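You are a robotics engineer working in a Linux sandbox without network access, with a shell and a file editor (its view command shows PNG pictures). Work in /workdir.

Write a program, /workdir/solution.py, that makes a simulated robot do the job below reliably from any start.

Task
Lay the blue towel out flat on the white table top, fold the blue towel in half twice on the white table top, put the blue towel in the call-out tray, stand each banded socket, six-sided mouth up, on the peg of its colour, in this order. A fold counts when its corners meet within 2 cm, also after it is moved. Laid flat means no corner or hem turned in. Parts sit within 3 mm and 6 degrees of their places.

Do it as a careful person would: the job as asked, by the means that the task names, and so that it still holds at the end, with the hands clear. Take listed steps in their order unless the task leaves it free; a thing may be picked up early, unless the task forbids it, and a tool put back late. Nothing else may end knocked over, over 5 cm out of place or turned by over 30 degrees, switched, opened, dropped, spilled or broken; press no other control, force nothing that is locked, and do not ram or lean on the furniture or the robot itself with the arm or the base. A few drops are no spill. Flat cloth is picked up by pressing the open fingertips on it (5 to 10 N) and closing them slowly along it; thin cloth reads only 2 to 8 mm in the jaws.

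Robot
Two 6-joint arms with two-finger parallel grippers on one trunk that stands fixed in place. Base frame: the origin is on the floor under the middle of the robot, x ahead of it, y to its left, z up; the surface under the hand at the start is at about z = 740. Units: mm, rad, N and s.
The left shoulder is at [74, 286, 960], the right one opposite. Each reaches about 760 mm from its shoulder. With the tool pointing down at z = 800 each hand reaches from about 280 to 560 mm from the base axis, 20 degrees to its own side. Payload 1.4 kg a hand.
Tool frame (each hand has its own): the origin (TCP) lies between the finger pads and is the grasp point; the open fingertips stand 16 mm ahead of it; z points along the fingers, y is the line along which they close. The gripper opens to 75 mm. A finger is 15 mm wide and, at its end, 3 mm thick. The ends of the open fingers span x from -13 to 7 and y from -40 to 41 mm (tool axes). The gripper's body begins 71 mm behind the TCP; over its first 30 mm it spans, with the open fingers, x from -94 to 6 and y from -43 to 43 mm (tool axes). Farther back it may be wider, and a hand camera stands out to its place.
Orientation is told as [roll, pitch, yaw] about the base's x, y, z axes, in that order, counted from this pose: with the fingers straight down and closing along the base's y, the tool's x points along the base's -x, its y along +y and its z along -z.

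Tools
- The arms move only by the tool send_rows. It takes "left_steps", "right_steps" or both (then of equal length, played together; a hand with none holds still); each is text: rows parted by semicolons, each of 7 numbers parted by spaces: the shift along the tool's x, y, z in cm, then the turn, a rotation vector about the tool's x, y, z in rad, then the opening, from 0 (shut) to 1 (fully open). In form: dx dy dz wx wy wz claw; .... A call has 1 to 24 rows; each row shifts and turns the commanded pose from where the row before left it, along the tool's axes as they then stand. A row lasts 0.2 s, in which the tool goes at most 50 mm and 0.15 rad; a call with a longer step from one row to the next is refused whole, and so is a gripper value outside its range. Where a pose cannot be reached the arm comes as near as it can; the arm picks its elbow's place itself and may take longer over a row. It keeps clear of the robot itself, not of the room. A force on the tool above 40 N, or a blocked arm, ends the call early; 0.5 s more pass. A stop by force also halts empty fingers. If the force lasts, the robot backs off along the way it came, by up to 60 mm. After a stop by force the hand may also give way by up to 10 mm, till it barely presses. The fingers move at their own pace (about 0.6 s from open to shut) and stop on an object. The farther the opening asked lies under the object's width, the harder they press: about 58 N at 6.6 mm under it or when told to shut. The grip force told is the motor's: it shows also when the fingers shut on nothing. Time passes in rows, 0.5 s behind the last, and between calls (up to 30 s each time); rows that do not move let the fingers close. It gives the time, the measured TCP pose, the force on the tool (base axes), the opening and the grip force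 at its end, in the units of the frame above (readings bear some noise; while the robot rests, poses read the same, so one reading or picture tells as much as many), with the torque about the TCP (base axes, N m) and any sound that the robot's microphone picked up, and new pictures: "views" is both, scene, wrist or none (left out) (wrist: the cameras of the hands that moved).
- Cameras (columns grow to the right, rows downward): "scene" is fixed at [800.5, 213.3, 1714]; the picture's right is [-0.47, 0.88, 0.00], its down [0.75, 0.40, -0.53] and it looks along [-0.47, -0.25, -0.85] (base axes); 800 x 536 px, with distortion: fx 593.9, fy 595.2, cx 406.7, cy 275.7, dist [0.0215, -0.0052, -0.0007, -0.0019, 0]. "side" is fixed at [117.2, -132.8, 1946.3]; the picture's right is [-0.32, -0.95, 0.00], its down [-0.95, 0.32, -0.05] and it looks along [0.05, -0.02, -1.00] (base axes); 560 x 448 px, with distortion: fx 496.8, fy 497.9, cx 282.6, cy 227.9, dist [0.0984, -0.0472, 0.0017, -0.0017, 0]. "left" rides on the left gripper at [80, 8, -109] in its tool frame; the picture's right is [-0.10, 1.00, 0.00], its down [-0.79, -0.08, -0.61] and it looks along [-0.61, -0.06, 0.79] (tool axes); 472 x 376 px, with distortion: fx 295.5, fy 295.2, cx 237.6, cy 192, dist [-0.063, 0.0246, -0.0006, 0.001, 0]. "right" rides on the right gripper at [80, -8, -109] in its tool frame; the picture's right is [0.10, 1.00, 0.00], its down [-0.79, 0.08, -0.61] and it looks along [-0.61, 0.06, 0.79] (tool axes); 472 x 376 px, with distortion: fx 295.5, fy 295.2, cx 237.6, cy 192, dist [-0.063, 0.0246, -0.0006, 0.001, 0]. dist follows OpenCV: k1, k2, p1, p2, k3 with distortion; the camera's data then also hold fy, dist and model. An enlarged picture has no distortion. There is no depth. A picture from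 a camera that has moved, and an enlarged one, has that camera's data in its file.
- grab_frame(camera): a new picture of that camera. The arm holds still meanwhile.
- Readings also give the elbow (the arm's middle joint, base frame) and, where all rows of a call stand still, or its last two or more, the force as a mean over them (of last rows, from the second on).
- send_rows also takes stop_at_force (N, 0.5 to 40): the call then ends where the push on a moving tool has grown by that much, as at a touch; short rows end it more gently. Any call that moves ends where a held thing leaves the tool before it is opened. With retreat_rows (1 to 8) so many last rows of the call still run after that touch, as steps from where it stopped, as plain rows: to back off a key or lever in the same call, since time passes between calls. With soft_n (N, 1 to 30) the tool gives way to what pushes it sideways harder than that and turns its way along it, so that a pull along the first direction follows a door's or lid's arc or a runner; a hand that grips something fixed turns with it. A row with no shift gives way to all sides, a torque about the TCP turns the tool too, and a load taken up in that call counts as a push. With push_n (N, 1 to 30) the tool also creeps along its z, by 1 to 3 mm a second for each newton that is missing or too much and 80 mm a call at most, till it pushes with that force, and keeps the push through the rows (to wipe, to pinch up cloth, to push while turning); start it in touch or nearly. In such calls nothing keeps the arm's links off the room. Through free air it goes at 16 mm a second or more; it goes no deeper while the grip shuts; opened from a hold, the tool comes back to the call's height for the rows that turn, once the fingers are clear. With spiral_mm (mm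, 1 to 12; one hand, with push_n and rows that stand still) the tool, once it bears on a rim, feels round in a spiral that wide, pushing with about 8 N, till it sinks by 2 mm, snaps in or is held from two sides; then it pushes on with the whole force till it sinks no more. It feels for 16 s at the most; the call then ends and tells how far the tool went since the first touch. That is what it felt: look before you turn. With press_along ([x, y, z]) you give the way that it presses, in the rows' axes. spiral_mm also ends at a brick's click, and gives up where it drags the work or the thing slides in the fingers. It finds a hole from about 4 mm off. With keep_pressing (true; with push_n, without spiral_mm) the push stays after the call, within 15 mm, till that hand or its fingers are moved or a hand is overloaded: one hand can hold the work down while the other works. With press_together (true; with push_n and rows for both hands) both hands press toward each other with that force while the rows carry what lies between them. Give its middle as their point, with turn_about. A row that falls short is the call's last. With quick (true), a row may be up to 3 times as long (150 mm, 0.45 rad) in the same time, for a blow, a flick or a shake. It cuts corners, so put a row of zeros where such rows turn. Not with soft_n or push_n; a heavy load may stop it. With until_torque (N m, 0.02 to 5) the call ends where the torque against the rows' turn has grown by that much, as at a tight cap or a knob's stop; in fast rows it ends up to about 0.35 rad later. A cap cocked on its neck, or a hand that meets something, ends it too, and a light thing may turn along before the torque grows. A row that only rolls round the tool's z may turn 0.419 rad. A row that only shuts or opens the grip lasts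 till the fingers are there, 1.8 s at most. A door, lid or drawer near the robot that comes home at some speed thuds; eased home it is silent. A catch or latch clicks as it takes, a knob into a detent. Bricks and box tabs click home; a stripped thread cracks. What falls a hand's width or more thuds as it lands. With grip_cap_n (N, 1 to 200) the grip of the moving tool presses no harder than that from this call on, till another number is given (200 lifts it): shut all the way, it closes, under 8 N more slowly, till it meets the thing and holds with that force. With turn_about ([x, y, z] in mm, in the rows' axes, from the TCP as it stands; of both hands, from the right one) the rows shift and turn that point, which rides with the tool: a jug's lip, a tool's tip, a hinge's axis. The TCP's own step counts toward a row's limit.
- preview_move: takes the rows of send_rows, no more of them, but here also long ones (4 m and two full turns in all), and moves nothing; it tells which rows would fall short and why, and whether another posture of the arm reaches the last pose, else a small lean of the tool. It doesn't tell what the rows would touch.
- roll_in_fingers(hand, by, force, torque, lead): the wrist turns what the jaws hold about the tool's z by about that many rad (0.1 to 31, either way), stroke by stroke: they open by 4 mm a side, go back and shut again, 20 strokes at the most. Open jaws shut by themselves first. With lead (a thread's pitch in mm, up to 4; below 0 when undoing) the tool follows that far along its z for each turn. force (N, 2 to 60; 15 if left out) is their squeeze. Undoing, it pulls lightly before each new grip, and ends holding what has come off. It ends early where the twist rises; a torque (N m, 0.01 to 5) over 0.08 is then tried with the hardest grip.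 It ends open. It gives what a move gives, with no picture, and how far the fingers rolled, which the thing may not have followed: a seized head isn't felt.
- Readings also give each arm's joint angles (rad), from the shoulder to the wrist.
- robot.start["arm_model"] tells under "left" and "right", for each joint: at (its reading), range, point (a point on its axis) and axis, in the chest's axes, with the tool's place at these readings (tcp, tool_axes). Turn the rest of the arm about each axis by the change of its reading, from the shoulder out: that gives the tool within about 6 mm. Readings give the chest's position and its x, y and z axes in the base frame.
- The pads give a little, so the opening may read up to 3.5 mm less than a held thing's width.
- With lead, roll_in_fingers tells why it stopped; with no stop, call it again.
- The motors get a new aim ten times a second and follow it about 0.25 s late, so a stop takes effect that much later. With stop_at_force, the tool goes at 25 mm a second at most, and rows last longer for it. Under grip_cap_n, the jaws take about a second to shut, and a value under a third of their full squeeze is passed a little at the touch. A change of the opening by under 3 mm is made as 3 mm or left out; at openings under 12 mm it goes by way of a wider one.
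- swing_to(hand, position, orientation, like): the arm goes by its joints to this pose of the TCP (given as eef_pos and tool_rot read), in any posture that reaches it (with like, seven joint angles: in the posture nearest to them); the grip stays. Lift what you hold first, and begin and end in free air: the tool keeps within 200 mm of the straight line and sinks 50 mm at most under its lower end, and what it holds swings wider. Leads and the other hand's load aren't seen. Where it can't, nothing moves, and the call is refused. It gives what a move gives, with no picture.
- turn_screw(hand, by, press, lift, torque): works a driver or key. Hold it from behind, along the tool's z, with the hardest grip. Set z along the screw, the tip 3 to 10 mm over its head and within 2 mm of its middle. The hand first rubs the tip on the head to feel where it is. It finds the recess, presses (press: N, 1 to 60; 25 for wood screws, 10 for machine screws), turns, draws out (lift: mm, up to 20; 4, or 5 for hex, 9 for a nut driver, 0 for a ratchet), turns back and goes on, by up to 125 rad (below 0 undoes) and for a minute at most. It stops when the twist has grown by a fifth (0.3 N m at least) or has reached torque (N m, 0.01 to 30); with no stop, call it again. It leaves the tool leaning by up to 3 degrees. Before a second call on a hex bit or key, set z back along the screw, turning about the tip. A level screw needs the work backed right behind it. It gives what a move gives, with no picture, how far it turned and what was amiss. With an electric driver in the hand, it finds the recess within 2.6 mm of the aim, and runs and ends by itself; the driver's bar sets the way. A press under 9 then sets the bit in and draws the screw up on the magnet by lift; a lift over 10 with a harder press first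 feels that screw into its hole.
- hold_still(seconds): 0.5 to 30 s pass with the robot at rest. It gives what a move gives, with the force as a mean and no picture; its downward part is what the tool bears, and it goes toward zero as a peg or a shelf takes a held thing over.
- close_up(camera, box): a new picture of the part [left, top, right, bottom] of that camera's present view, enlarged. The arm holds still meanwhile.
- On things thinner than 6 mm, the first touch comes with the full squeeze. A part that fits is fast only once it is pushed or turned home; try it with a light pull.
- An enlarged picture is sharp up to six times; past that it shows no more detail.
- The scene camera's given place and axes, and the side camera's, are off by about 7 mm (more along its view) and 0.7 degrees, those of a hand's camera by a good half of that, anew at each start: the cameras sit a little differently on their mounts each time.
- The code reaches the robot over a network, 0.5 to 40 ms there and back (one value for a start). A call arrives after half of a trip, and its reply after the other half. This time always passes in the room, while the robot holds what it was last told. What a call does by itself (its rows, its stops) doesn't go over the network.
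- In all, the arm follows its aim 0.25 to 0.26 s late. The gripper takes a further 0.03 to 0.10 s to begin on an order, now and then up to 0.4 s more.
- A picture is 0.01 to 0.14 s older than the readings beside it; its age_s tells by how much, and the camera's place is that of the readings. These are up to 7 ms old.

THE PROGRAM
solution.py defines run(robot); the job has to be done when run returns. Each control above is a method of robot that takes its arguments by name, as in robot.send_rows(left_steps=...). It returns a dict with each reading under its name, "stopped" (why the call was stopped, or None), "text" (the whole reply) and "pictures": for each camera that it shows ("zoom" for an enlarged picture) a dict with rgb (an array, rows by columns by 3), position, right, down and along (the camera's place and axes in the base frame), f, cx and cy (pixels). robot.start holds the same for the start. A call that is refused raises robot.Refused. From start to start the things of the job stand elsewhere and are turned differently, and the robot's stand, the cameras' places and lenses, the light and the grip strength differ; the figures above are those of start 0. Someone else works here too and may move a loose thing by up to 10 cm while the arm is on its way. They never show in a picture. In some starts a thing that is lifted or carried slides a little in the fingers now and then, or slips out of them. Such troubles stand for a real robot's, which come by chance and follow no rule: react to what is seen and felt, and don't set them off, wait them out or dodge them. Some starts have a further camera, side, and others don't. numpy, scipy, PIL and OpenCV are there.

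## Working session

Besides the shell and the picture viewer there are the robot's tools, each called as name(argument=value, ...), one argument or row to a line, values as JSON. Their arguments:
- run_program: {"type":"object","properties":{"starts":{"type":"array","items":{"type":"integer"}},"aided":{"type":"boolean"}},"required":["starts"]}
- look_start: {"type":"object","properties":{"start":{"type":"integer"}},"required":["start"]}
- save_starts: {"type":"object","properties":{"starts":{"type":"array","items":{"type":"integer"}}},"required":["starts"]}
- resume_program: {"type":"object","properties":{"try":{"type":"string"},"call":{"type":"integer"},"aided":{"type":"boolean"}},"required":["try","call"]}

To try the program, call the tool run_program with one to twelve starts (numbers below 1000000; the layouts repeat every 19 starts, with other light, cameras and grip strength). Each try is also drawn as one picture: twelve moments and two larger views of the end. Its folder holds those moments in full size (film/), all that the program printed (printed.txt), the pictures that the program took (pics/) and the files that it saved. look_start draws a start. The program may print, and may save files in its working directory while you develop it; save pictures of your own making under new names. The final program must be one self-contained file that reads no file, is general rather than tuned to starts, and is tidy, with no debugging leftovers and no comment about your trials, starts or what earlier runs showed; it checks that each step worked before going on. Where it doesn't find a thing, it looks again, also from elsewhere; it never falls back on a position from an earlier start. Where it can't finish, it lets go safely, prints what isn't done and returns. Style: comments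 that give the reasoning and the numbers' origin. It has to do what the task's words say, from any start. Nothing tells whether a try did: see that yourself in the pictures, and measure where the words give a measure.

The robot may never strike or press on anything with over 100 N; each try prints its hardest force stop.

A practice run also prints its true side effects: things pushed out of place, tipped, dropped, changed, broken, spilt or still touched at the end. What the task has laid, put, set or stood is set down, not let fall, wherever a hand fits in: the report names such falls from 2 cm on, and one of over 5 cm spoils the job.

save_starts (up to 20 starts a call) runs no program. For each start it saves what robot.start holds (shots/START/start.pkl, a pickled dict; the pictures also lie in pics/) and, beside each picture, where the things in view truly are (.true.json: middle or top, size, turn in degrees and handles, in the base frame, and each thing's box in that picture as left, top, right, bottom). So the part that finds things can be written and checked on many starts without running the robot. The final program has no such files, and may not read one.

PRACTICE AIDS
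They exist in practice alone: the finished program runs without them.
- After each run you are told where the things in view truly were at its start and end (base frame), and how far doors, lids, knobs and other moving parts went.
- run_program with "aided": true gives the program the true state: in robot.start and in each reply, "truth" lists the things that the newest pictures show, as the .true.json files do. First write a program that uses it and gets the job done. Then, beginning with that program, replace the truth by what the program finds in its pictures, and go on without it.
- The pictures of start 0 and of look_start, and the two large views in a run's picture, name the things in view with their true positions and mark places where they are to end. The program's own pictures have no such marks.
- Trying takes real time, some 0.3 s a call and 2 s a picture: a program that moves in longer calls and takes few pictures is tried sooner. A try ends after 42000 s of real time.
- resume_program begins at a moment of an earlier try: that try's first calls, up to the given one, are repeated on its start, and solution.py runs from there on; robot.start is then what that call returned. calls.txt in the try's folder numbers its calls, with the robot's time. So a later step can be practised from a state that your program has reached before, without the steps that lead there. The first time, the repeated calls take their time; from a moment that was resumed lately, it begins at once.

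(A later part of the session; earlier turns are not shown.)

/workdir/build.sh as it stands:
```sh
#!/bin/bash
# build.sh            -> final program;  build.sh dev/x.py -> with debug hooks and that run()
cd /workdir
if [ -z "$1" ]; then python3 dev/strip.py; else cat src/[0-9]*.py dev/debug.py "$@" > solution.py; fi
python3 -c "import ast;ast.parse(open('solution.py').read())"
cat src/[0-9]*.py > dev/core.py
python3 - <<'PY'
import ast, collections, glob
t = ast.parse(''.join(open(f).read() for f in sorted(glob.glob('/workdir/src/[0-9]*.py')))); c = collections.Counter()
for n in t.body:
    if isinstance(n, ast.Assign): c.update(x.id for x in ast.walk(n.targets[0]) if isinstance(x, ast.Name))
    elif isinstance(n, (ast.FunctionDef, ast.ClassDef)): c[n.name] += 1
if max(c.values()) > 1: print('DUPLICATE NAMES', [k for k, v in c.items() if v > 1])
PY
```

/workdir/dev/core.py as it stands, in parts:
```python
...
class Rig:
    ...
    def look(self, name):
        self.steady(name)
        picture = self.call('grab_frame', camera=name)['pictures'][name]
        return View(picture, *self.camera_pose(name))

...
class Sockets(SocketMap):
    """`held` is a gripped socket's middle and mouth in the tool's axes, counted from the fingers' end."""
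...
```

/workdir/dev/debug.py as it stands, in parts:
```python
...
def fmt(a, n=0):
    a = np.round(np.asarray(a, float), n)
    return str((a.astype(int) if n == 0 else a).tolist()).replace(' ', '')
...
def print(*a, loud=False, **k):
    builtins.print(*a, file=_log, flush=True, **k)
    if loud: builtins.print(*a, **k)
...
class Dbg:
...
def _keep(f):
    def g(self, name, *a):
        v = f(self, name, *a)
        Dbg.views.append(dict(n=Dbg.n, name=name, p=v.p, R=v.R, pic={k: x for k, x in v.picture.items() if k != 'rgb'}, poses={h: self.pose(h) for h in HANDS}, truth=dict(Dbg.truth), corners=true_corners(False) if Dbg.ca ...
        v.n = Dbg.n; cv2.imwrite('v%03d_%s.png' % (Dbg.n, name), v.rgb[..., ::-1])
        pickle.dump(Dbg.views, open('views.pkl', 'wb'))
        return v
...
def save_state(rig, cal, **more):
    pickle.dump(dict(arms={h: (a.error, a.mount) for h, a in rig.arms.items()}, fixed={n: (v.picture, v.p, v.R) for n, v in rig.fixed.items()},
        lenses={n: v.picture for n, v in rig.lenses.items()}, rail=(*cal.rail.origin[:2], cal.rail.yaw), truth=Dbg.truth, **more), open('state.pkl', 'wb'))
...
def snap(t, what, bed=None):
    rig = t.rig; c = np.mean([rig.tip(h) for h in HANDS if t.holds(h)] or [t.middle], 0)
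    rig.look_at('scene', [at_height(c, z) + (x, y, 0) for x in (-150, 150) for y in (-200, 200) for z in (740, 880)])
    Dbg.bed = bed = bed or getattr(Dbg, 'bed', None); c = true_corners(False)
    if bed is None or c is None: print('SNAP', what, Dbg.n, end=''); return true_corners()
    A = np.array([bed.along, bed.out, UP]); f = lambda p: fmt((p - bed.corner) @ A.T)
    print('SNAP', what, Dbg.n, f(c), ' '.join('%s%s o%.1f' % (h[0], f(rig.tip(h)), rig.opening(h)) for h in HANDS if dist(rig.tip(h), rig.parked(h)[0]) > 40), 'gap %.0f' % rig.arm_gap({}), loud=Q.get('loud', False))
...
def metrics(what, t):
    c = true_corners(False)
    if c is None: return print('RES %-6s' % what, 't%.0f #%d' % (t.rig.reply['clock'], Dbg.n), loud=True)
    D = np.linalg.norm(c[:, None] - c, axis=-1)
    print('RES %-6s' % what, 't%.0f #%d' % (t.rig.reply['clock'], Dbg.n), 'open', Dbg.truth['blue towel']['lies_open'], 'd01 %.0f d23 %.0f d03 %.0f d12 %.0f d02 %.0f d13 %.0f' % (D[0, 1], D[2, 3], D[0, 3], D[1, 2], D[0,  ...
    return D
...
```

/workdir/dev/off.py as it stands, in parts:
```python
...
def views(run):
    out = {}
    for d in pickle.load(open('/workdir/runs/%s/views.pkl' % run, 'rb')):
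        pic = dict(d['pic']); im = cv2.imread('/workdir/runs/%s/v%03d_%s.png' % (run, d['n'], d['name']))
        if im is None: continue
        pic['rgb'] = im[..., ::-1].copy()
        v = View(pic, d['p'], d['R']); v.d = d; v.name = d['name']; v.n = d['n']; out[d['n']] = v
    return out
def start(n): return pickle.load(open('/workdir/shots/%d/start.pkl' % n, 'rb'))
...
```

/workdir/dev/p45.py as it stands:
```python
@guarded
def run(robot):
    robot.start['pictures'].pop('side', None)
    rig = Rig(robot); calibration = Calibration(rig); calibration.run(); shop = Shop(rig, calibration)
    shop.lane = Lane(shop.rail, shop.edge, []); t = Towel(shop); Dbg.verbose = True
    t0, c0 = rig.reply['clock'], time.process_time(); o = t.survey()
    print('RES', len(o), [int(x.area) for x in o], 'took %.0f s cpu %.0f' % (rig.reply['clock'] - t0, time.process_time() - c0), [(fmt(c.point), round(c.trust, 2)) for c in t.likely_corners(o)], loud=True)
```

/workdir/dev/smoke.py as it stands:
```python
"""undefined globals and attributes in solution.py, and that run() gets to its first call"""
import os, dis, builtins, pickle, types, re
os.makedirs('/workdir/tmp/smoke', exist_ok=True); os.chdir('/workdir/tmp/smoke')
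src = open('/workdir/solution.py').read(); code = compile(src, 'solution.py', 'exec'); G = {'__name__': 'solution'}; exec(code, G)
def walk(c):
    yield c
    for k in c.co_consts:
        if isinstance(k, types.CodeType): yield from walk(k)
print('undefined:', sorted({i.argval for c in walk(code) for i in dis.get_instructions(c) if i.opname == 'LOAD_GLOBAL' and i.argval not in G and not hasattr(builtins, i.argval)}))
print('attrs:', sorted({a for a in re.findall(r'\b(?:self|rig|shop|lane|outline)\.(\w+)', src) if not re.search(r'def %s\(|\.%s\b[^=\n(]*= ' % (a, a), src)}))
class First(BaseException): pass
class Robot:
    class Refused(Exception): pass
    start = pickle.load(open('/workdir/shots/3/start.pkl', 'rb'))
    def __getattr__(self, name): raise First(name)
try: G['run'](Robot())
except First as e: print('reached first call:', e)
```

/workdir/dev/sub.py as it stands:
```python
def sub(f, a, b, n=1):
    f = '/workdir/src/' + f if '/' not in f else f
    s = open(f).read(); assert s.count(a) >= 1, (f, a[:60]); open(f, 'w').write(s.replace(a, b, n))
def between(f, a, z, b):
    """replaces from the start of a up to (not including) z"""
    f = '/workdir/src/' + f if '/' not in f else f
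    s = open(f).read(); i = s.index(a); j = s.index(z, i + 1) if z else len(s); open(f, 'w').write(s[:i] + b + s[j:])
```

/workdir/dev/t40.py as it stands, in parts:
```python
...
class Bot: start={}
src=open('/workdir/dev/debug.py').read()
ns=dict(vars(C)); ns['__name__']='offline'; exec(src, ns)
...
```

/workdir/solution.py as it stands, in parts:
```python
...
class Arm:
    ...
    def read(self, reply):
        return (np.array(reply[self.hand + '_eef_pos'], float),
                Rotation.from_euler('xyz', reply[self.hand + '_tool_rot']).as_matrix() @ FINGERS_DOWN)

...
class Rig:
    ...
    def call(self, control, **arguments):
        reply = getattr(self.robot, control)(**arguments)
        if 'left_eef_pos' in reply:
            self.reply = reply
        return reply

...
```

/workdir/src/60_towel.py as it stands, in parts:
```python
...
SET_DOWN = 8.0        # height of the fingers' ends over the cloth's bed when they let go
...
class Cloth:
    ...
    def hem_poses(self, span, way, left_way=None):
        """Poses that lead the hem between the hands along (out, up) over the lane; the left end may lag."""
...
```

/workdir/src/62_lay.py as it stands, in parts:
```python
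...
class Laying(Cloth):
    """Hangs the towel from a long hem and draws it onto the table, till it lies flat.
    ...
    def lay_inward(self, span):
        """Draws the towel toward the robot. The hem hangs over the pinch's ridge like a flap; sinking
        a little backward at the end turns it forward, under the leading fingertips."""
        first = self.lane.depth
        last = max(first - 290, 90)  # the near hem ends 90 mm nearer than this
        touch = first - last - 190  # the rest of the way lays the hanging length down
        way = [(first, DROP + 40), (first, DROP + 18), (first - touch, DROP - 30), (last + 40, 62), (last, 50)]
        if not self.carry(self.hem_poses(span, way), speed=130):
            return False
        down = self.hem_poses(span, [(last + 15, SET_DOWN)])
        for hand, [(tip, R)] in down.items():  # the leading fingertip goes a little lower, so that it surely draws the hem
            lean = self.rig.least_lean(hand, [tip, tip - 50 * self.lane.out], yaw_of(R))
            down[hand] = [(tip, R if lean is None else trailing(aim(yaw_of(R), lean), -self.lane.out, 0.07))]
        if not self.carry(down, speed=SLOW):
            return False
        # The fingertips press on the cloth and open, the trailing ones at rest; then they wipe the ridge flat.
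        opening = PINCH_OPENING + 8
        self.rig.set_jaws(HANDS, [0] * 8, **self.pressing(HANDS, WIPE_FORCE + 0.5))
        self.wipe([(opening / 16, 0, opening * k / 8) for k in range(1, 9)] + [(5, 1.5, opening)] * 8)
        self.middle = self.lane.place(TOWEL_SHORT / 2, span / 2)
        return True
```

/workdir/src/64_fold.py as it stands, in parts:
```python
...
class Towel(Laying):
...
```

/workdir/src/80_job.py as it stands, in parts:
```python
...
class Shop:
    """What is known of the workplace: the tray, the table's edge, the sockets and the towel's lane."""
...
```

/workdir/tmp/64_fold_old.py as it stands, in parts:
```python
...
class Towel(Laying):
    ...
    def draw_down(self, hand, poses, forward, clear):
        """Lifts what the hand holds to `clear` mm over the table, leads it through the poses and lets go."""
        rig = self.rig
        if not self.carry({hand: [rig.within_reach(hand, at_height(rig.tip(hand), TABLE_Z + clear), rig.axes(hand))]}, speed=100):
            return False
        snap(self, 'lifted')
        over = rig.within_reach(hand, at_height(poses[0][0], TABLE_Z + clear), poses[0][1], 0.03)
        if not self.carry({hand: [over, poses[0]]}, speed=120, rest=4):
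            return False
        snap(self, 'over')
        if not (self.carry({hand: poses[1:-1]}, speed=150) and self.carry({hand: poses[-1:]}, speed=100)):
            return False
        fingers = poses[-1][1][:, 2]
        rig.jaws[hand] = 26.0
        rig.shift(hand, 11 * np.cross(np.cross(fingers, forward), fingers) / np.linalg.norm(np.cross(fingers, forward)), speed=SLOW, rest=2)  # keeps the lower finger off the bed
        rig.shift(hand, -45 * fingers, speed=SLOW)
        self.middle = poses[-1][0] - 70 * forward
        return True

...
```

```bash
cd /workdir/dev; python3 - <<'EOF'
from sub import *
sub('/workdir/dev/debug.py', "cv2.imwrite('v%03d_%s.png' % (Dbg.n, name), v.rgb[..., ::-1])", "cv2.imwrite('v%03d_%s.jpg' % (Dbg.n, name), v.rgb[..., ::-1], [cv2.IMWRITE_JPEG_QUALITY, 93, cv2.IMWRITE_JPEG_SAMPLING_FACTOR, cv2.IMWRITE_JPEG_SAMPLING_FACTOR_444])")
sub('/workdir/dev/off.py', "im = cv2.imread('/workdir/runs/%s/v%03d_%s.png' % (run, d['n'], d['name']))", "f = glob.glob('/workdir/runs/%s/v%03d_%s.*g' % (run, d['n'], d['name'])); im = cv2.imread(f[0]) if f else None")
sub('62_lay.py', "        down = self.hem_poses(span, [(last + 15, SET_DOWN)])\n", "        snap(self, 'over')\n        down = self.hem_poses(span, [(last + 15, SET_DOWN)])\n")
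sub('62_lay.py', "        # The fingertips press on the cloth and open, the trailing ones at rest;", "        snap(self, 'down')\n        # The fingertips press on the cloth and open, the trailing ones at rest;")
EOF
cat > p46.py <<'EOF'
_run = run
_T = Towel.__init__
def _dT(self, shop):
    save_state(shop.rig, Dbg.cal, edge=vars(shop.edge), lane=vars(shop.lane), sockets=shop.sockets); print('towel begins at', Dbg.n, 't%.0f' % shop.rig.reply['clock'], 'lane', fmt(shop.lane.origin), fmt(shop.lane.out, 2), shop.lane.depth)
    Dbg.verbose = True; Dbg.shop = shop; _T(self, shop)
Towel.__init__ = _dT
_L = Laying.lay_out
def _dL(self, anew):
    o = _L(self, anew); metrics('flat', self); return o
Laying.lay_out = _dL
STOP_AT = 1400
_oot = Shop.out_of_time
Shop.out_of_time = lambda self, share=1.0: share > 0.6 and self.rig.reply['clock'] > STOP_AT
Sockets.stand_all = lambda self: []
@guarded
def run(robot):
    if round(float(robot.start['pictures']['scene']['position'][0]), 1) in [833.1, 693.9, 1014.3]:
        robot.start['pictures'].pop('side', None); print('NO SIDE', loud=True)
    _run(robot); Dbg.rig.look('scene')
    print('RES end t%.0f' % Dbg.rig.reply['clock'], 'wall %.0f' % (time.time() - Dbg.t0), loud=True)
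EOF
python3 -c "import cv2; print(cv2.IMWRITE_JPEG_SAMPLING_FACTOR_444)"; cd ..; for s in 19 20 25 27 29 32 33 34 36; do rm -rf runs/124_start$s/v*.png runs/124_start$s/pics runs/124_start$s/film; done; ./build.sh dev/p46.py; cd dev; python3 smoke.py; du -sh ../runs
```

```text
1118481
489M	../runs
python3.13: can't open file '/workdir/dev/smoke.py': [Errno 2] No such file or directory
```

```bash
cd /workdir/dev; ls | tr '\n' ' '; echo; cat strip.py | head -60
```

```text
c2.py cal1.py cal2.py cal3.py cal4.py core.py crop.py d1.py d2.py d3.py debug.py dog.py f1.py f2.py flat.py kin.py lay.py lay2.py lay3.py lay4.py lg.sh lib0.py m.py mock.py off.py old2_64_fold.py old3_64_fold.py old_64_fold.py own.py p10.py p11.py p12.py p13.py p14.py p15.py p16.py p17.py p18.py p19.py p20.py p21.py p22.py p23.py p24.py p25.py p26.py p27.py p28.py p29.py p30.py p31.py p32.py p33.py p34.py p35.py p36.py p37.py p38.py p39.py p40.py p41.py p42.py p43.py p44.py p45.py p46.py p6.py p7.py p8.py p9.py packs.py pc.py probe1.py probe2.py probe3.py probe4.py probe5.py q.py shear.py sheet.py short.py sn.sh snaps.sh strip.py sub.py t1.py t10.py t11.py t12.py t13.py t14.py t15.py t16.py t17.py t18.py t19.py t2.py t20.py t21.py t22.py t23.py t24.py t25.py t26.py t27.py t28.py t29.py t3.py t30.py t30b.sh t31.py t32.py t33.py t34.py t35.py t36.py t37.py t4.py t40.py t41.py t42.py t43.py t44.py t45.py t46.py t5.py t50.py t51.py t52.py t53.py t54.py t55.py t56.py t57.py t58.py t59.py t6.py t60.py t61.py t62.py t63.py t64.py t65.py t66.py t67.py t68.py t69.py t7.py t70.py t71.py t8.py t80.py t81.py t82.py t83.py t84.py t85.py t86.py t87.py t9.py tab.py tops.py tt.py zoomc.py 
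"""src -> final program: drops the dev-only statements"""
import ast, glob, re
src = ''.join(open(f).read() for f in sorted(glob.glob('/workdir/src/[0-9]*.py')))
DEV = re.compile(r'\s*(log|snap|check_sockets|check_one|check_held)\(')
out = ''.join(l for l in src.splitlines(True) if not DEV.match(l))
tree = ast.parse(out)
for word in ('fmt(', 'true_corners', 'Q.get', 'Dbg', 'fold_data', ' log('):
    if word in out: print('LEFT OVER', word)
open('/workdir/solution.py', 'w').write(out)
# names that are set but never read
import collections
for fn in ast.walk(tree):
    if isinstance(fn, ast.FunctionDef):
        st = {n.id for n in ast.walk(fn) if isinstance(n, ast.Name) and isinstance(n.ctx, ast.Store)}
        ld = {n.id for n in ast.walk(fn) if isinstance(n, ast.Name) and isinstance(n.ctx, ast.Load)}
        if st - ld - {'_'}: print('unused in', fn.name, st - ld - {'_'})
used = collections.Counter([n.id for n in ast.walk(tree) if isinstance(n, ast.Name) and isinstance(n.ctx, ast.Load)] + [n.attr for n in ast.walk(tree) if isinstance(n, ast.Attribute)])
defs = [n.name for n in ast.walk(tree) if isinstance(n, (ast.FunctionDef, ast.ClassDef))] + [x.id for n in tree.body if isinstance(n, ast.Assign) for x in ast.walk(n.targets[0]) if isinstance(x, ast.Name)] + [a.name for n in tree.body if isinstance(n, (ast.Import, ast.ImportFrom)) for a in n.names if not a.asname]
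print('never used:', [d for d in defs if not used[d] and not d.startswith('__') and d != 'run'], 'lines', out.count('\n'), 'longest', max(map(len, out.split('\n'))))
```

```bash
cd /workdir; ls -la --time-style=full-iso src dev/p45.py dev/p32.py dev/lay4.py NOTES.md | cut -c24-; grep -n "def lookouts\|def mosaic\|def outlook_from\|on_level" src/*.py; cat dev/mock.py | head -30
```

```text
t 20674 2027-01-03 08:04:00.349522894 +0000 NOTES.md
t  1363 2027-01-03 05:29:44.585080410 +0000 dev/lay4.py
t   942 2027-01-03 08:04:00.328406874 +0000 dev/p32.py
t   533 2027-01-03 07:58:42.340008346 +0000 dev/p45.py



t  4096 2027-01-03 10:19:50.434478578 +0000 .
t  4096 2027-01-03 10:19:50.510478582 +0000 ..
t  6020 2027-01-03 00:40:57.237201281 +0000 10_geometry.py
t  4275 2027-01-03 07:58:22.648483783 +0000 20_view.py
t 17699 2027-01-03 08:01:30.082358401 +0000 30_rig.py
t 14345 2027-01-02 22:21:46.991828514 +0000 40_rail.py
t  4673 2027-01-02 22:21:46.992656605 +0000 45_table.py
t 11060 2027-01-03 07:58:22.674928202 +0000 50_outline.py
t 15547 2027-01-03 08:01:43.061580301 +0000 60_towel.py
t 20368 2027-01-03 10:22:58.465345844 +0000 62_lay.py
t 17513 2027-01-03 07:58:22.707592481 +0000 64_fold.py
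t 12014 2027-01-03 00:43:39.137932151 +0000 70_sight.py
t 18623 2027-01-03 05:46:02.910894650 +0000 72_sockets.py
t 11741 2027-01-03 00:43:39.134592956 +0000 74_handle.py
t  5096 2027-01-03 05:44:57.902994750 +0000 80_job.py
src/20_view.py:78:def mosaic(plan, pieces):
src/30_rig.py:213:    def outlook_from(self, hand, tip, R):
src/30_rig.py:217:    def lookouts(self, hand, place):
"""Kinematic mock: exercises the towel's code paths and checks reach, for any saved start."""
from off import *
import core, time, builtins
LOG = []
core.fmt = fmt; core.Q = {}
for n in ('check_sockets', 'check_one', 'check_held', 'snap', 'true_corners', 'fold_data'): setattr(core, n, lambda *a: None)
core.log = lambda *a, **k: LOG.append(' '.join(map(str, a)))
class Refused(Exception): pass
class Robot:
    Refused = Refused
    def __init__(s, n): s.start = start(n); s.r = {k: v for k, v in s.start.items() if k != 'pictures'}; s.r['stopped'] = None; s.notes = []
    def hold_still(s, seconds): s.r['clock'] += seconds + .8; return dict(s.r)
    def send_rows(s, **a):
        paths = {}
        for h in HANDS:
            if h + '_steps' not in a: continue
            p, R = s.rig.arms[h].read(s.r); rows = np.array([[float(v) for v in r.split()] for r in a[h + '_steps'].split(';')])
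            assert np.linalg.norm(rows[:, :3], axis=1).max() <= 5 and np.linalg.norm(rows[:, 3:6], axis=1).max() <= .15 and len(rows) <= 24
            paths[h] = []
            for r in rows: p = p + R @ r[:3] * 10; R = R @ rot(r[3:6]); paths[h].append((p + R @ FINGER_END, R))
            if 'push_n' in a and abs((R @ a['press_along'])[2]) > .9: p = p + UP * (TABLE_Z + 2 - (p + R @ FINGER_END)[2])
            s.r[h + '_eef_pos'] = p; s.r[h + '_tool_rot'] = Rotation.from_matrix(R @ FINGERS_DOWN).as_euler('xyz'); s.r[h + '_opening'] = max(rows[-1, 6] * 75, 3)
        for i in range(len(rows)):
            gap = s.rig.arm_gap({h: paths[h][i] for h in paths})
            room = min(s.rig.room(h, *paths[h][i]) for h in paths)
            if gap < 45 or room < 0.015:
                import traceback
                s.notes.append('%s gap %.0f room %.2f %s' % ([f.name + ':' + f.line[:38] for f in traceback.extract_stack() if f.name not in ('send_rows', 'call', 'send', 'move', 'carry', 'go', 'shift')][-1], gap, room, ''.join(h[0] + fmt(paths[h][i][0]) for h in paths if s.rig.room(h, *paths[h][i]) == room))); break
        s.r['clock'] += .2 * len(rows) + .7
        return dict(s.r)
```

```bash
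cd /workdir; cat src/20_view.py src/30_rig.py
```

```text
# ----------------------------------------------------------------------------------------------
# Pictures
# ----------------------------------------------------------------------------------------------

class View:
    """A picture with its lens and its camera's pose (the reported one, unless another is given)."""

    def __init__(self, picture, p=None, R=None):
        self.picture = picture
        self.rgb = picture['rgb']
        self.size = np.array(self.rgb.shape[1::-1])
        self.focal = np.array([picture['f'], picture.get('fy', picture['f'])])
        self.centre = np.array([picture['cx'], picture['cy']])
        self.lens = np.asarray(picture.get('dist', np.zeros(5)), float)
        if R is None:
            p = np.array(picture['position'], float)
            R = Rotation.from_matrix(np.stack([picture[k] for k in ('right', 'down', 'along')], 1)).as_matrix()
        self.p, self.R = p, R

    def moved(self, step, about):
        """The same picture as if taken from a pose shifted by step[:3] and turned by step[3:]."""
        Q = rot(step[3:])
        return View(self.picture, about + Q @ (self.p - about) + step[:3], Q @ self.R)

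    def pixels(self, points):
        d = (np.asarray(points, float) - self.p) @ self.R
        z = np.maximum(d[..., 2], 1.0)
        x, y = d[..., 0] / z, d[..., 1] / z
        if self.lens.any():
            k1, k2, p1, p2, _ = self.lens
            r2 = np.minimum(x * x + y * y, 1.5)  # the polynomial folds back far outside the picture
            k = 1 + k1 * r2 + k2 * r2 * r2
            x, y = x * k + 2 * p1 * x * y + p2 * (r2 + 2 * x * x), y * k + p1 * (r2 + 2 * y * y) + 2 * p2 * x * y
        return np.stack([x, y], -1) * self.focal + self.centre

    def shows(self, points, border=0):
        uv = self.pixels(points)
        return ((uv >= border) & (uv <= self.size - 1 - border)).all(-1)

    def rays(self, pixels):
        xy = (np.asarray(pixels, float) - self.centre) / self.focal
        if self.lens.any():
            xy = cv2.undistortPoints(xy.reshape(-1, 1, 2), np.eye(3), self.lens).reshape(xy.shape)
        return np.concatenate([xy, np.ones_like(xy[..., :1])], -1) @ self.R.T

    def sample(self, points, image=None):
        """The image's values (colours, unless another image is given) at points; NaN outside."""
        uv = self.pixels(points).astype(np.float32)
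        count = uv.size // 2
        grid = np.pad(uv.reshape(-1, 2), ((0, 1000 - count % 1000), (0, 0))).reshape(-1, 1000, 2)  # remap wants a picture's shape
        image = np.asarray(self.rgb if image is None else image, np.float32)
        out = cv2.remap(image, grid, None, cv2.INTER_LINEAR, borderValue=(np.nan,) * 4)
        return out.reshape((-1,) + image.shape[2:])[:count].reshape(uv.shape[:-1] + image.shape[2:])


class Plan:
    """A square grid on a level plane, for pictures resampled as seen from straight above."""

    def __init__(self, centre, half, cell):
        self.cell = cell
        self.count = int(2 * half / cell) + 1
        self.origin = np.asarray(centre, float) - [half, half, 0]

    def points(self):
        steps = np.arange(self.count) * self.cell
        x, y = np.meshgrid(steps, steps)
        return self.origin + np.stack([x, y, np.zeros_like(x)], -1)

    def place(self, cells):
        return at_height(np.asarray(cells, float) * self.cell + self.origin[:2], self.origin[2])

    def cells(self, points):
        return (np.asarray(points, float)[..., :2] - self.origin[:2]) / self.cell


def mosaic(plan, pieces):
    """Pieces together (view, which of the plan's points it shows) into the view of a camera high over the plan.

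    Each piece fades out toward its borders, so that no seam passes for an edge. What none shows is NaN.
    """
    points, middle, height = plan.points(), (plan.count - 1) / 2, 1200.0
    weights = [cv2.distanceTransform(np.uint8(shown), cv2.DIST_L2, 3)[..., None] ** 2 for _, shown in pieces]
    colours = sum(weight * np.nan_to_num(view.sample(points)) for weight, (view, _) in zip(weights, pieces))
    rgb = colours / np.where(sum(weights) > 0, sum(weights), np.nan)
    return View(dict(rgb=rgb[::-1], f=height / plan.cell, cx=middle, cy=middle), plan.place([middle, middle]) + height * UP, np.diag([1.0, -1.0, -1.0]))


# ----------------------------------------------------------------------------------------------
# Moving and looking, in the true frame
# ----------------------------------------------------------------------------------------------

class GiveUp(Exception):
    """The job cannot be carried on; the text says why."""


FULL_OPENING = 75.0
FINGER_END = np.array([-3.0, 0.0, 16.0])  # middle of the fingers' ends in the tool frame (task)
FINGER_APEX = np.array([[6.0, -39.3, 16.0], [6.0, 39.3, 16.0]])  # the open fingers' corners nearest the camera
ROWS_PER_CALL = 24
FELL_SHORT, LOST = 'fell short', 'left the tool'  # how moves end early; the second is the robot's own wording
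ROW_TURN = 0.12  # rad a row, under the 0.15 allowed
# Distance from the shoulder, height and outward lean at the top of the hands' reach, from the arm's model.
LOOKOUTS = (230, 970, 0.0), (340, 940, 0.0), (260, 1060, 0.4), (380, 1060, 0.4), (480, 1010, 0.4)
CHEST = np.array([[-130.0, -430.0, 800.0], [165.0, 430.0, 860.0]])  # the plate that bears the arms, from pictures
# Points on the gripper's body (task), on the wrist behind it and on the camera's case, in the tool frame.
HAND_HULL = np.array([(x, y, z) for xs, ys, zs in (((-94, -44, 6), (-43, 0, 43), (-71, -101)), ((-85, 0), (-40, 40), (-140, -200)),
                                                   ((66, 97), (-24, 24), (-97, -125))) for x in xs for y in ys for z in zs], float)
FINGER_BASES = np.array([(x, y, -65) for x in (-88, -40, 0) for y in (-38, 38)], float)  # with the jaws shut, from pictures
JAW_SLIDES = np.array([(x, y, z) for x in (-60, 0) for y in (-70, 70) for z in (-60, -100)], float)  # with the jaws open


# The robot keeps a padded hand, whatever its opening, off a box round the chest. The box and the padding's spheres
# (x, y, z, radius in the tool frame) are fitted to what preview_move tells, and agree with that to 5 mm.
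GUARDED = np.array([[-130.0, -430.0, 795.0], [157.0, 430.0, 854.0]])
PADDING = np.vstack([np.linspace(a, b, 4) * [1, way, 1, 1] for way in (-1, 1) for a, b in (
    ((-6, 21, 12, 27), (-14, 35, -49, 39)), ((-14, 35, -49, 39), (-89, 57, -57, 14)), ((84, 0, -117, 19), (68, 17, -107, 14)))])


def chest_gap(points, box=CHEST):
    return np.linalg.norm(np.maximum(np.maximum(box[0] - points, points - box[1]), 0), axis=-1)


def guard_gap(tcp, R):
    return (chest_gap(tcp + PADDING[:, :3] @ R.T, GUARDED) - PADDING[:, 3]).min()


def skirting(tcp, R):
    """The pose, moved ahead as far as it takes for the robot to let the hand past the chest."""
    return next((tcp + ahead * AHEAD for ahead in range(0, 80, 2) if guard_gap(tcp + ahead * AHEAD, R) > 8), tcp), R


def yaw_of(R):
    return heading(np.cross(R[:, 1], UP))


def hull(tip, R, points=HAND_HULL):
    return tip + (points - FINGER_END) @ R.T


def pose_between(a, b, share):
    return a[0] + share * (b[0] - a[0]), a[1] @ rot(share * rotvec(a[1].T @ b[1]))


def row_share(a, b):
    """How much of a row's 50 mm and 0.15 rad a step takes."""
    return max(np.linalg.norm(b[0] - a[0]) / 49, np.linalg.norm(rotvec(a[1].T @ b[1])) / 0.147)


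class Rig:
    """The robot with calibrated poses. A hand's pose is (place of the fingers' end, tool axes)."""

    def __init__(self, robot):
        self.robot = robot
        self.reply = robot.start
        self.arms = {hand: Arm(hand, robot.start) for hand in HANDS}
        self.fixed = {name: View(picture) for name, picture in robot.start['pictures'].items() if name not in HANDS}
        self.lenses = {name: View(picture) for name, picture in robot.start['pictures'].items()}
        self.jaws = {hand: FULL_OPENING for hand in HANDS}
        self.ground = lambda points: TABLE_Z  # height of what stands under the points, once that is known
        self.at_rest = True

    def call(self, control, **arguments):
        reply = getattr(self.robot, control)(**arguments)
        if 'left_eef_pos' in reply:
            self.reply = reply
        return reply

    def joints(self, hand):
        return joints_for(hand, *self.arms[hand].read(self.reply))

    def pose(self, hand):
        p, R = self.arms[hand].true_pose(self.joints(hand))
        return p + R @ FINGER_END, R

    def tip(self, hand):
        return self.pose(hand)[0]

    def axes(self, hand):
        return self.pose(hand)[1]

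    def opening(self, hand):
        return self.reply[hand + '_opening']

    def joints_at(self, hand, tip, R):
        return self.arms[hand].motor_joints(tip - R @ FINGER_END, R)

    def room(self, hand, tip, R, opening=FULL_OPENING):
        """How freely the hand takes the pose: rad to a joint's stop, with 100 mm to chest or table counted as 1."""
        q = self.joints_at(hand, tip, R)
        joints = min((q - JOINT_LOW).min(), (JOINT_HIGH - q).min())
        if joints < 0:
            return joints
        points, guard = hull(tip, R), np.inf
        if points[:, 0].min() < GUARDED[1, 0] + 100:  # the robot goes by its motors' readings
            links, axes = chain(hand, q)
            guard = guard_gap(links[4], axes)
        mast = dist(tip - 257 * R[:, 2], [0, 0]) - 130  # the wrist must stay off the post between the shoulders
        shoulder = min(dist(part[part[:, 2] < 1050], SHOULDER[hand]).min(initial=200) - least  # and the hand off its arm's foot
                       for part, least in ((points, 70), (hull(tip, R, JAW_SLIDES), 97)))
        low = np.vstack([points, hull(tip, R, FINGER_BASES + np.sign(FINGER_BASES) * [0, opening / 2, 0])])
        gap = min(guard, chest_gap(points).min(), (low[:, 2] - self.ground(low)).min(), mast, shoulder)
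        return min(joints, gap / 100)

    def body(self, hand, tip, R):
        """Points all along the arm and round the hand."""
        points, _ = chain(hand, self.joints_at(hand, tip, R))
        return np.vstack([np.linspace(a, b, 5) for a, b in zip(points, points[1:])] + [hull(tip, R)])

    def arm_gap(self, poses):
        """Between the two arms. Under some 45 mm the robot holds them back, and does not tell."""
        left, right = (self.body(hand, *(poses.get(hand) or self.pose(hand))) for hand in HANDS)
        return np.linalg.norm(left[:, None] - right, axis=-1).min()

    def leg(self, hand, begin, end, count):
        """Motor joints along a straight line, or along an even joint move if the line leaves the reach."""
        parts = np.arange(1, count + 1) / count
        line = np.array([self.joints_at(hand, *pose_between(begin, end, share)) for share in parts])
        first = self.joints_at(hand, *begin)
        jumps = np.abs(np.diff(np.vstack([first, line]), axis=0)).max()
        if (line > JOINT_LOW).all() and (line < JOINT_HIGH).all() and jumps < 0.5:
            return line
        return first + parts[:, None] * (np.clip(line[-1], JOINT_LOW + 0.02, JOINT_HIGH - 0.02) - first)

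    def move(self, paths, speed=200.0, rest=0):
        """Leads the hands through their poses together, at `speed` mm a second at most.

        Each move starts from the measured pose, so what the soft joints fell short of before is
        made good. Returns why the move ended early, or None.
        """
        paths = {hand: [self.pose(hand)] + [self.within_reach(hand, *pose, margin=0.0) for pose in path] for hand, path in paths.items()}
        poses = {hand: [self.arms[hand].read(self.reply)] for hand in paths}
        for k in range(1, max(map(len, paths.values()))):
            ends = {hand: (path[min(k - 1, len(path) - 1)], path[min(k, len(path) - 1)]) for hand, path in paths.items()}
            count, over = 1, max(max(np.linalg.norm(b[0] - a[0]) / (0.2 * speed),
                                     np.linalg.norm(rotvec(a[1].T @ b[1])) / ROW_TURN) for a, b in ends.values())
            for _ in range(4):  # where the joints lead, the hand goes farther than the straight line
                count = int(np.clip(np.ceil(count * over), 1, 100))
                legs = {hand: [(points[4], R) for points, R in (chain(hand, q) for q in self.leg(hand, *ends[hand], count))]
                        for hand in paths}
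                legs = {hand: [skirting(*pose) for pose in leg[:-1]] + leg[-1:] for hand, leg in legs.items()}
                over = max(row_share(a, b) for hand in paths for a, b in zip(poses[hand][-1:] + legs[hand], legs[hand]))
                if over <= 1:
                    break
            for step in range(count):
                parts = int(np.ceil(max(row_share(poses[hand][-1], legs[hand][step]) for hand in paths) + 1e-6))
                for hand in paths:
                    poses[hand] += [pose_between(poses[hand][-1], legs[hand][step], (part + 1) / parts) for part in range(parts)]
        rows = {hand: [np.r_[a[1].T @ (b[0] - a[0]) / 10, rotvec(a[1].T @ b[1]), self.jaws[hand] / FULL_OPENING]
                       for a, b in zip(chain_, chain_[1:] + chain_[-1:] * rest)] for hand, chain_ in poses.items()}
        for first in range(0, max(map(len, rows.values())), ROWS_PER_CALL):
            stopped = self.send({hand: part[first:first + ROWS_PER_CALL] for hand, part in rows.items()})
            # A row that falls short ends its call unannounced, and later rows would start from the wrong place.
            off = max(row_share(self.arms[hand].read(self.reply), chain_[:first + ROWS_PER_CALL + 1][-1]) for hand, chain_ in poses.items())
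            if stopped or off > 0.7:
                log('FELL SHORT' if not stopped else 'stopped', '%.1f' % off)
                return stopped or FELL_SHORT
        return None

    def send(self, rows, **options):
        self.at_rest = False
        steps = {hand + '_steps': ';'.join(' '.join('%.5f' % v for v in (*row[:6], np.clip(row[6], 0, 1))) for row in part)
                 for hand, part in rows.items()}
        return self.call('send_rows', **steps, **options)['stopped']

    def go(self, hand, tip, R=None, **options):
        return self.move({hand: [(np.asarray(tip, float), self.axes(hand) if R is None else R)]}, **options)

    def shift(self, hands, by, **options):
        hands = [hands] if isinstance(hands, str) else hands
        return self.move({hand: [(self.tip(hand) + by, self.axes(hand))] for hand in hands}, **options)

    def set_jaws(self, hands, openings, **options):
        """One row for each opening (mm) while the hands stand still."""
        hands = [hands] if isinstance(hands, str) else hands
        self.jaws.update({hand: openings[-1] for hand in hands})
        return self.send({hand: [np.r_[np.zeros(6), o / FULL_OPENING] for o in openings] for hand in hands}, **options)

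    def camera_pose(self, name):
        if name in HANDS:
            return self.arms[name].camera_pose(self.joints(name))
        return self.fixed[name].p, self.fixed[name].R

    def steady(self, name):
        """A picture is older than the readings, so a hand's camera must be at rest for its pose to be known."""
        if name in HANDS and not self.at_rest:
            self.call('hold_still', seconds=0.5)
            self.at_rest = True

    def look(self, name):
        self.steady(name)
        picture = self.call('grab_frame', camera=name)['pictures'][name]
        return View(picture, *self.camera_pose(name))

    def outlook(self, name):
        """The camera's present pose and lens, without taking a picture."""
        return View(self.lenses[name].picture, *self.camera_pose(name))

    def outlook_from(self, hand, tip, R):
        place, axes = self.arms[hand].camera_in_tool()
        return View(self.lenses[hand].picture, tip + R @ (place - FINGER_END), R @ axes)

    def lookouts(self, hand, place):
        """Poses on the side of a place, as high as the hand reaches with its fingers nearly down."""
        bearings = np.clip(heading(place - SHOULDER[hand]), -1.3, 1.3) + np.arange(-1.2, 1.21, 0.2)
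        poses = [(at_height(SHOULDER[hand] + reach * toward(bearing), z), rot(np.cross(toward(bearing), UP) * lean) @ aim(bearing + roll))
                 for bearing, roll, (reach, z, lean) in product(bearings, np.arange(-1.8, 1.81, 0.45), LOOKOUTS)]
        return [pose for pose in poses if self.room(hand, *pose) > 0.08]

    def look_at(self, name, points):
        """An enlarged picture that just holds the points, as far as the camera covers them."""
        self.steady(name)
        whole = self.outlook(name)
        uv = np.clip(whole.pixels(points).reshape(-1, 2), 0, whole.size)
        share = np.clip((np.ptp(uv, axis=0) / whole.size).max(), 1 / 6, 1)  # sharp up to six times (task)
        half = share * whole.size / 2
        middle = np.clip((uv.min(0) + uv.max(0)) / 2, half, whole.size - half)
        box = [int(v) for v in np.r_[middle - half, middle + half]]
        picture = self.call('close_up', camera=name, box=box)['pictures']['zoom']
        return View(picture, *self.camera_pose(name))

    def parked(self, hand):
        """Swung out and back, an arm hides nothing of the table, not even from a camera over the robot's back."""
        yaw = 2.1 if hand == 'left' else -2.1
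        return at_height(SHOULDER[hand] + 315 * toward(yaw), 940), aim(yaw)

    def park(self, hands=HANDS):
        """Parks the hands together, one by one if they stop each other, and by their joints if an arm has got stuck."""
        def away(group):
            return [hand for hand in group if np.linalg.norm(self.tip(hand) - self.parked(hand)[0]) > 30]

        for group in [hands] + [[hand] for hand in hands] * 2:
            if away(group):
                self.jaws.update({hand: FULL_OPENING for hand in away(group)})
                self.move({hand: self.way_to(hand, *self.parked(hand)) for hand in away(group)}, speed=240)
        for hand in away(hands):
            if self.tip(hand)[2] > TABLE_Z + 100:  # the swing may sink by 50 mm (task)
                points, R = chain(hand, self.joints_at(hand, *self.parked(hand)))
                with suppress(self.robot.Refused):
                    self.call('swing_to', hand=hand, position=points[4].tolist(), like=list(self.robot.start[hand + '_joint angles']),
                              orientation=Rotation.from_matrix(R @ FINGERS_DOWN).as_euler('xyz').tolist())
                log('SWUNG', hand, fmt(self.tip(hand)))

    def way_to(self, hand, tip, R, over=TABLE_Z + 130):
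        """Poses that rise, travel and sink. The default height clears even the crumpled towel.

        The travel keeps on an arc round the shoulder, as a straight line could cut the chest.
        """
        now, R0 = self.pose(hand)
        way = []
        if now[2] < over - 15:
            way.append(self.within_reach(hand, at_height(now, over), R0))
        a, b = now - SHOULDER[hand], tip - SHOULDER[hand]
        if abs(wrap(heading(b) - heading(a))) > 0.9:
            q = (self.joints_at(hand, *(way[-1] if way else (now, R0)))
                 + self.joints_at(hand, *self.within_reach(hand, at_height(tip, max(over, tip[2])), R))) / 2
            p, middle = self.arms[hand].true_pose(q)
            p = p + middle @ FINGER_END
            way.append(self.within_reach(hand, at_height(p, max(p[2], over)), middle))
        if tip[2] < over - 15:
            way.append(self.within_reach(hand, at_height(tip, over), R))
        return way + [(tip, R)]

    def within_reach(self, hand, tip, R, margin=0.08):
        """The pose itself, or one moved off the chest, or with the fingers leaning outward, then raised, then drawn in, as little as needed."""
        for ahead in range(0, 45 if chest_gap(tip) < 100 else 1, 4):
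            if self.room(hand, tip + ahead * AHEAD, R, self.jaws[hand]) > margin:
                return tip + ahead * AHEAD, R
        outward = unit(at_height(tip - SHOULDER[hand], 0))
        for short in (0, 25, 50, 100):
            for rise in range(0, 100, 12):
                for lean in np.arange(0, 1.5, 0.05):
                    pose = tip + rise * UP - short * outward, rot(np.cross(outward, UP) * lean) @ R
                    if self.room(hand, *pose, self.jaws[hand]) > margin:
                        return pose
        return tip, R

    def reached(self, hand, tip):
        return np.linalg.norm(self.tip(hand) - tip) < 15  # the soft joints rest up to a centimetre off (task)

    def clear_of_fingers(self, hand, view, points):
        """Which points the hand's camera sees past its open fingers."""
        place, axes = self.arms[hand].camera_in_tool()
        sight = (points - view.p) @ view.R @ axes.T
        # Where the sight lines pass the fingers' face that is turned to the camera.
        _, y, z = np.moveaxis(place + sight * ((FINGER_APEX[0, 0] - place[0]) / np.minimum(sight[..., :1], -1e-3)), -1, 0)
        return view.shows(points) & ((z > 24) | ((np.abs(y) < 32) & (z > -30)))

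    def carry_poses(self, hand, points, yaw):
        """Poses through the points with one yaw, as near to the wanted one as the arm allows."""
        best = (np.inf, None)
        for turn in sorted(np.arange(-3.0, 3.1, 0.2), key=abs):
            poses = [self.within_reach(hand, point, aim(yaw + turn)) for point in points]
            miss = max(np.linalg.norm(pose[0] - point) + 1000 * (self.room(hand, *pose) < 0.05) for pose, point in zip(poses, points))
            best = min(best, (miss + 25 * abs(turn), poses), key=lambda choice: choice[0])
            if best[0] <= 25 * abs(turn) + 5:
                break
        return best[1]

    def least_lean(self, hand, points, yaw):
        """The least lean with which level jaws reach all the points, or None."""
        for lean in list(np.arange(0, 0.85, 0.05)) + [-0.1, -0.2, -0.3]:
            if all(self.room(hand, point, aim(yaw, lean)) > 0.06 for point in points):
                return lean
        return None
```

```bash
cd /workdir/dev; cat > smoke.py <<'EOF'
"""Static checks of solution.py, and a run up to its first call."""
import ast, builtins, pickle, os, symtable
src = open('/workdir/solution.py').read(); os.makedirs('/workdir/tmp/smoke', exist_ok=True); os.chdir('/workdir/tmp/smoke')
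G = {'__name__': 'smoke'}; exec(compile(src, 'solution.py', 'exec'), G)
def walk(t):
    yield t
    for c in t.get_children(): yield from walk(c)
print('undefined', sorted({s.get_name() for t in walk(symtable.symtable(src, 's', 'exec')) for s in t.get_symbols() if s.is_global() and s.is_referenced() and s.get_name() not in G and not hasattr(builtins, s.get_name())}))
tree = ast.parse(src)
have = {n.attr for n in ast.walk(tree) if isinstance(n, ast.Attribute) and isinstance(n.ctx, ast.Store)} | {n.name for n in ast.walk(tree) if isinstance(n, ast.FunctionDef)} | {n.id for c in ast.walk(tree) if isinstance(c, ast.ClassDef) for a in c.body if isinstance(a, ast.Assign) for n in ast.walk(a.targets[0]) if isinstance(n, ast.Name)}
own = ('self', 'rig', 'shop', 'lane', 'outline', 'view', 'rail', 'bed', 'plans')
name = lambda v: v.id if isinstance(v, ast.Name) else v.attr if isinstance(v, ast.Attribute) else None
print('attrs', sorted({n.attr for n in ast.walk(tree) if isinstance(n, ast.Attribute) and name(n.value) in own} - have))
class Stop(BaseException): pass
class Robot:
    class Refused(Exception): pass
    start = pickle.load(open('/workdir/shots/1/start.pkl', 'rb'))
    def __getattr__(s, k): raise Stop
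try: G['run'](Robot())
except Stop: print('reached first call')
EOF
python3 smoke.py
```

```text
undefined ['a', 'b', 'k', 'way', 'x', 'xs', 'y', 'ys', 'z', 'zs']
attrs []
reached first call
```

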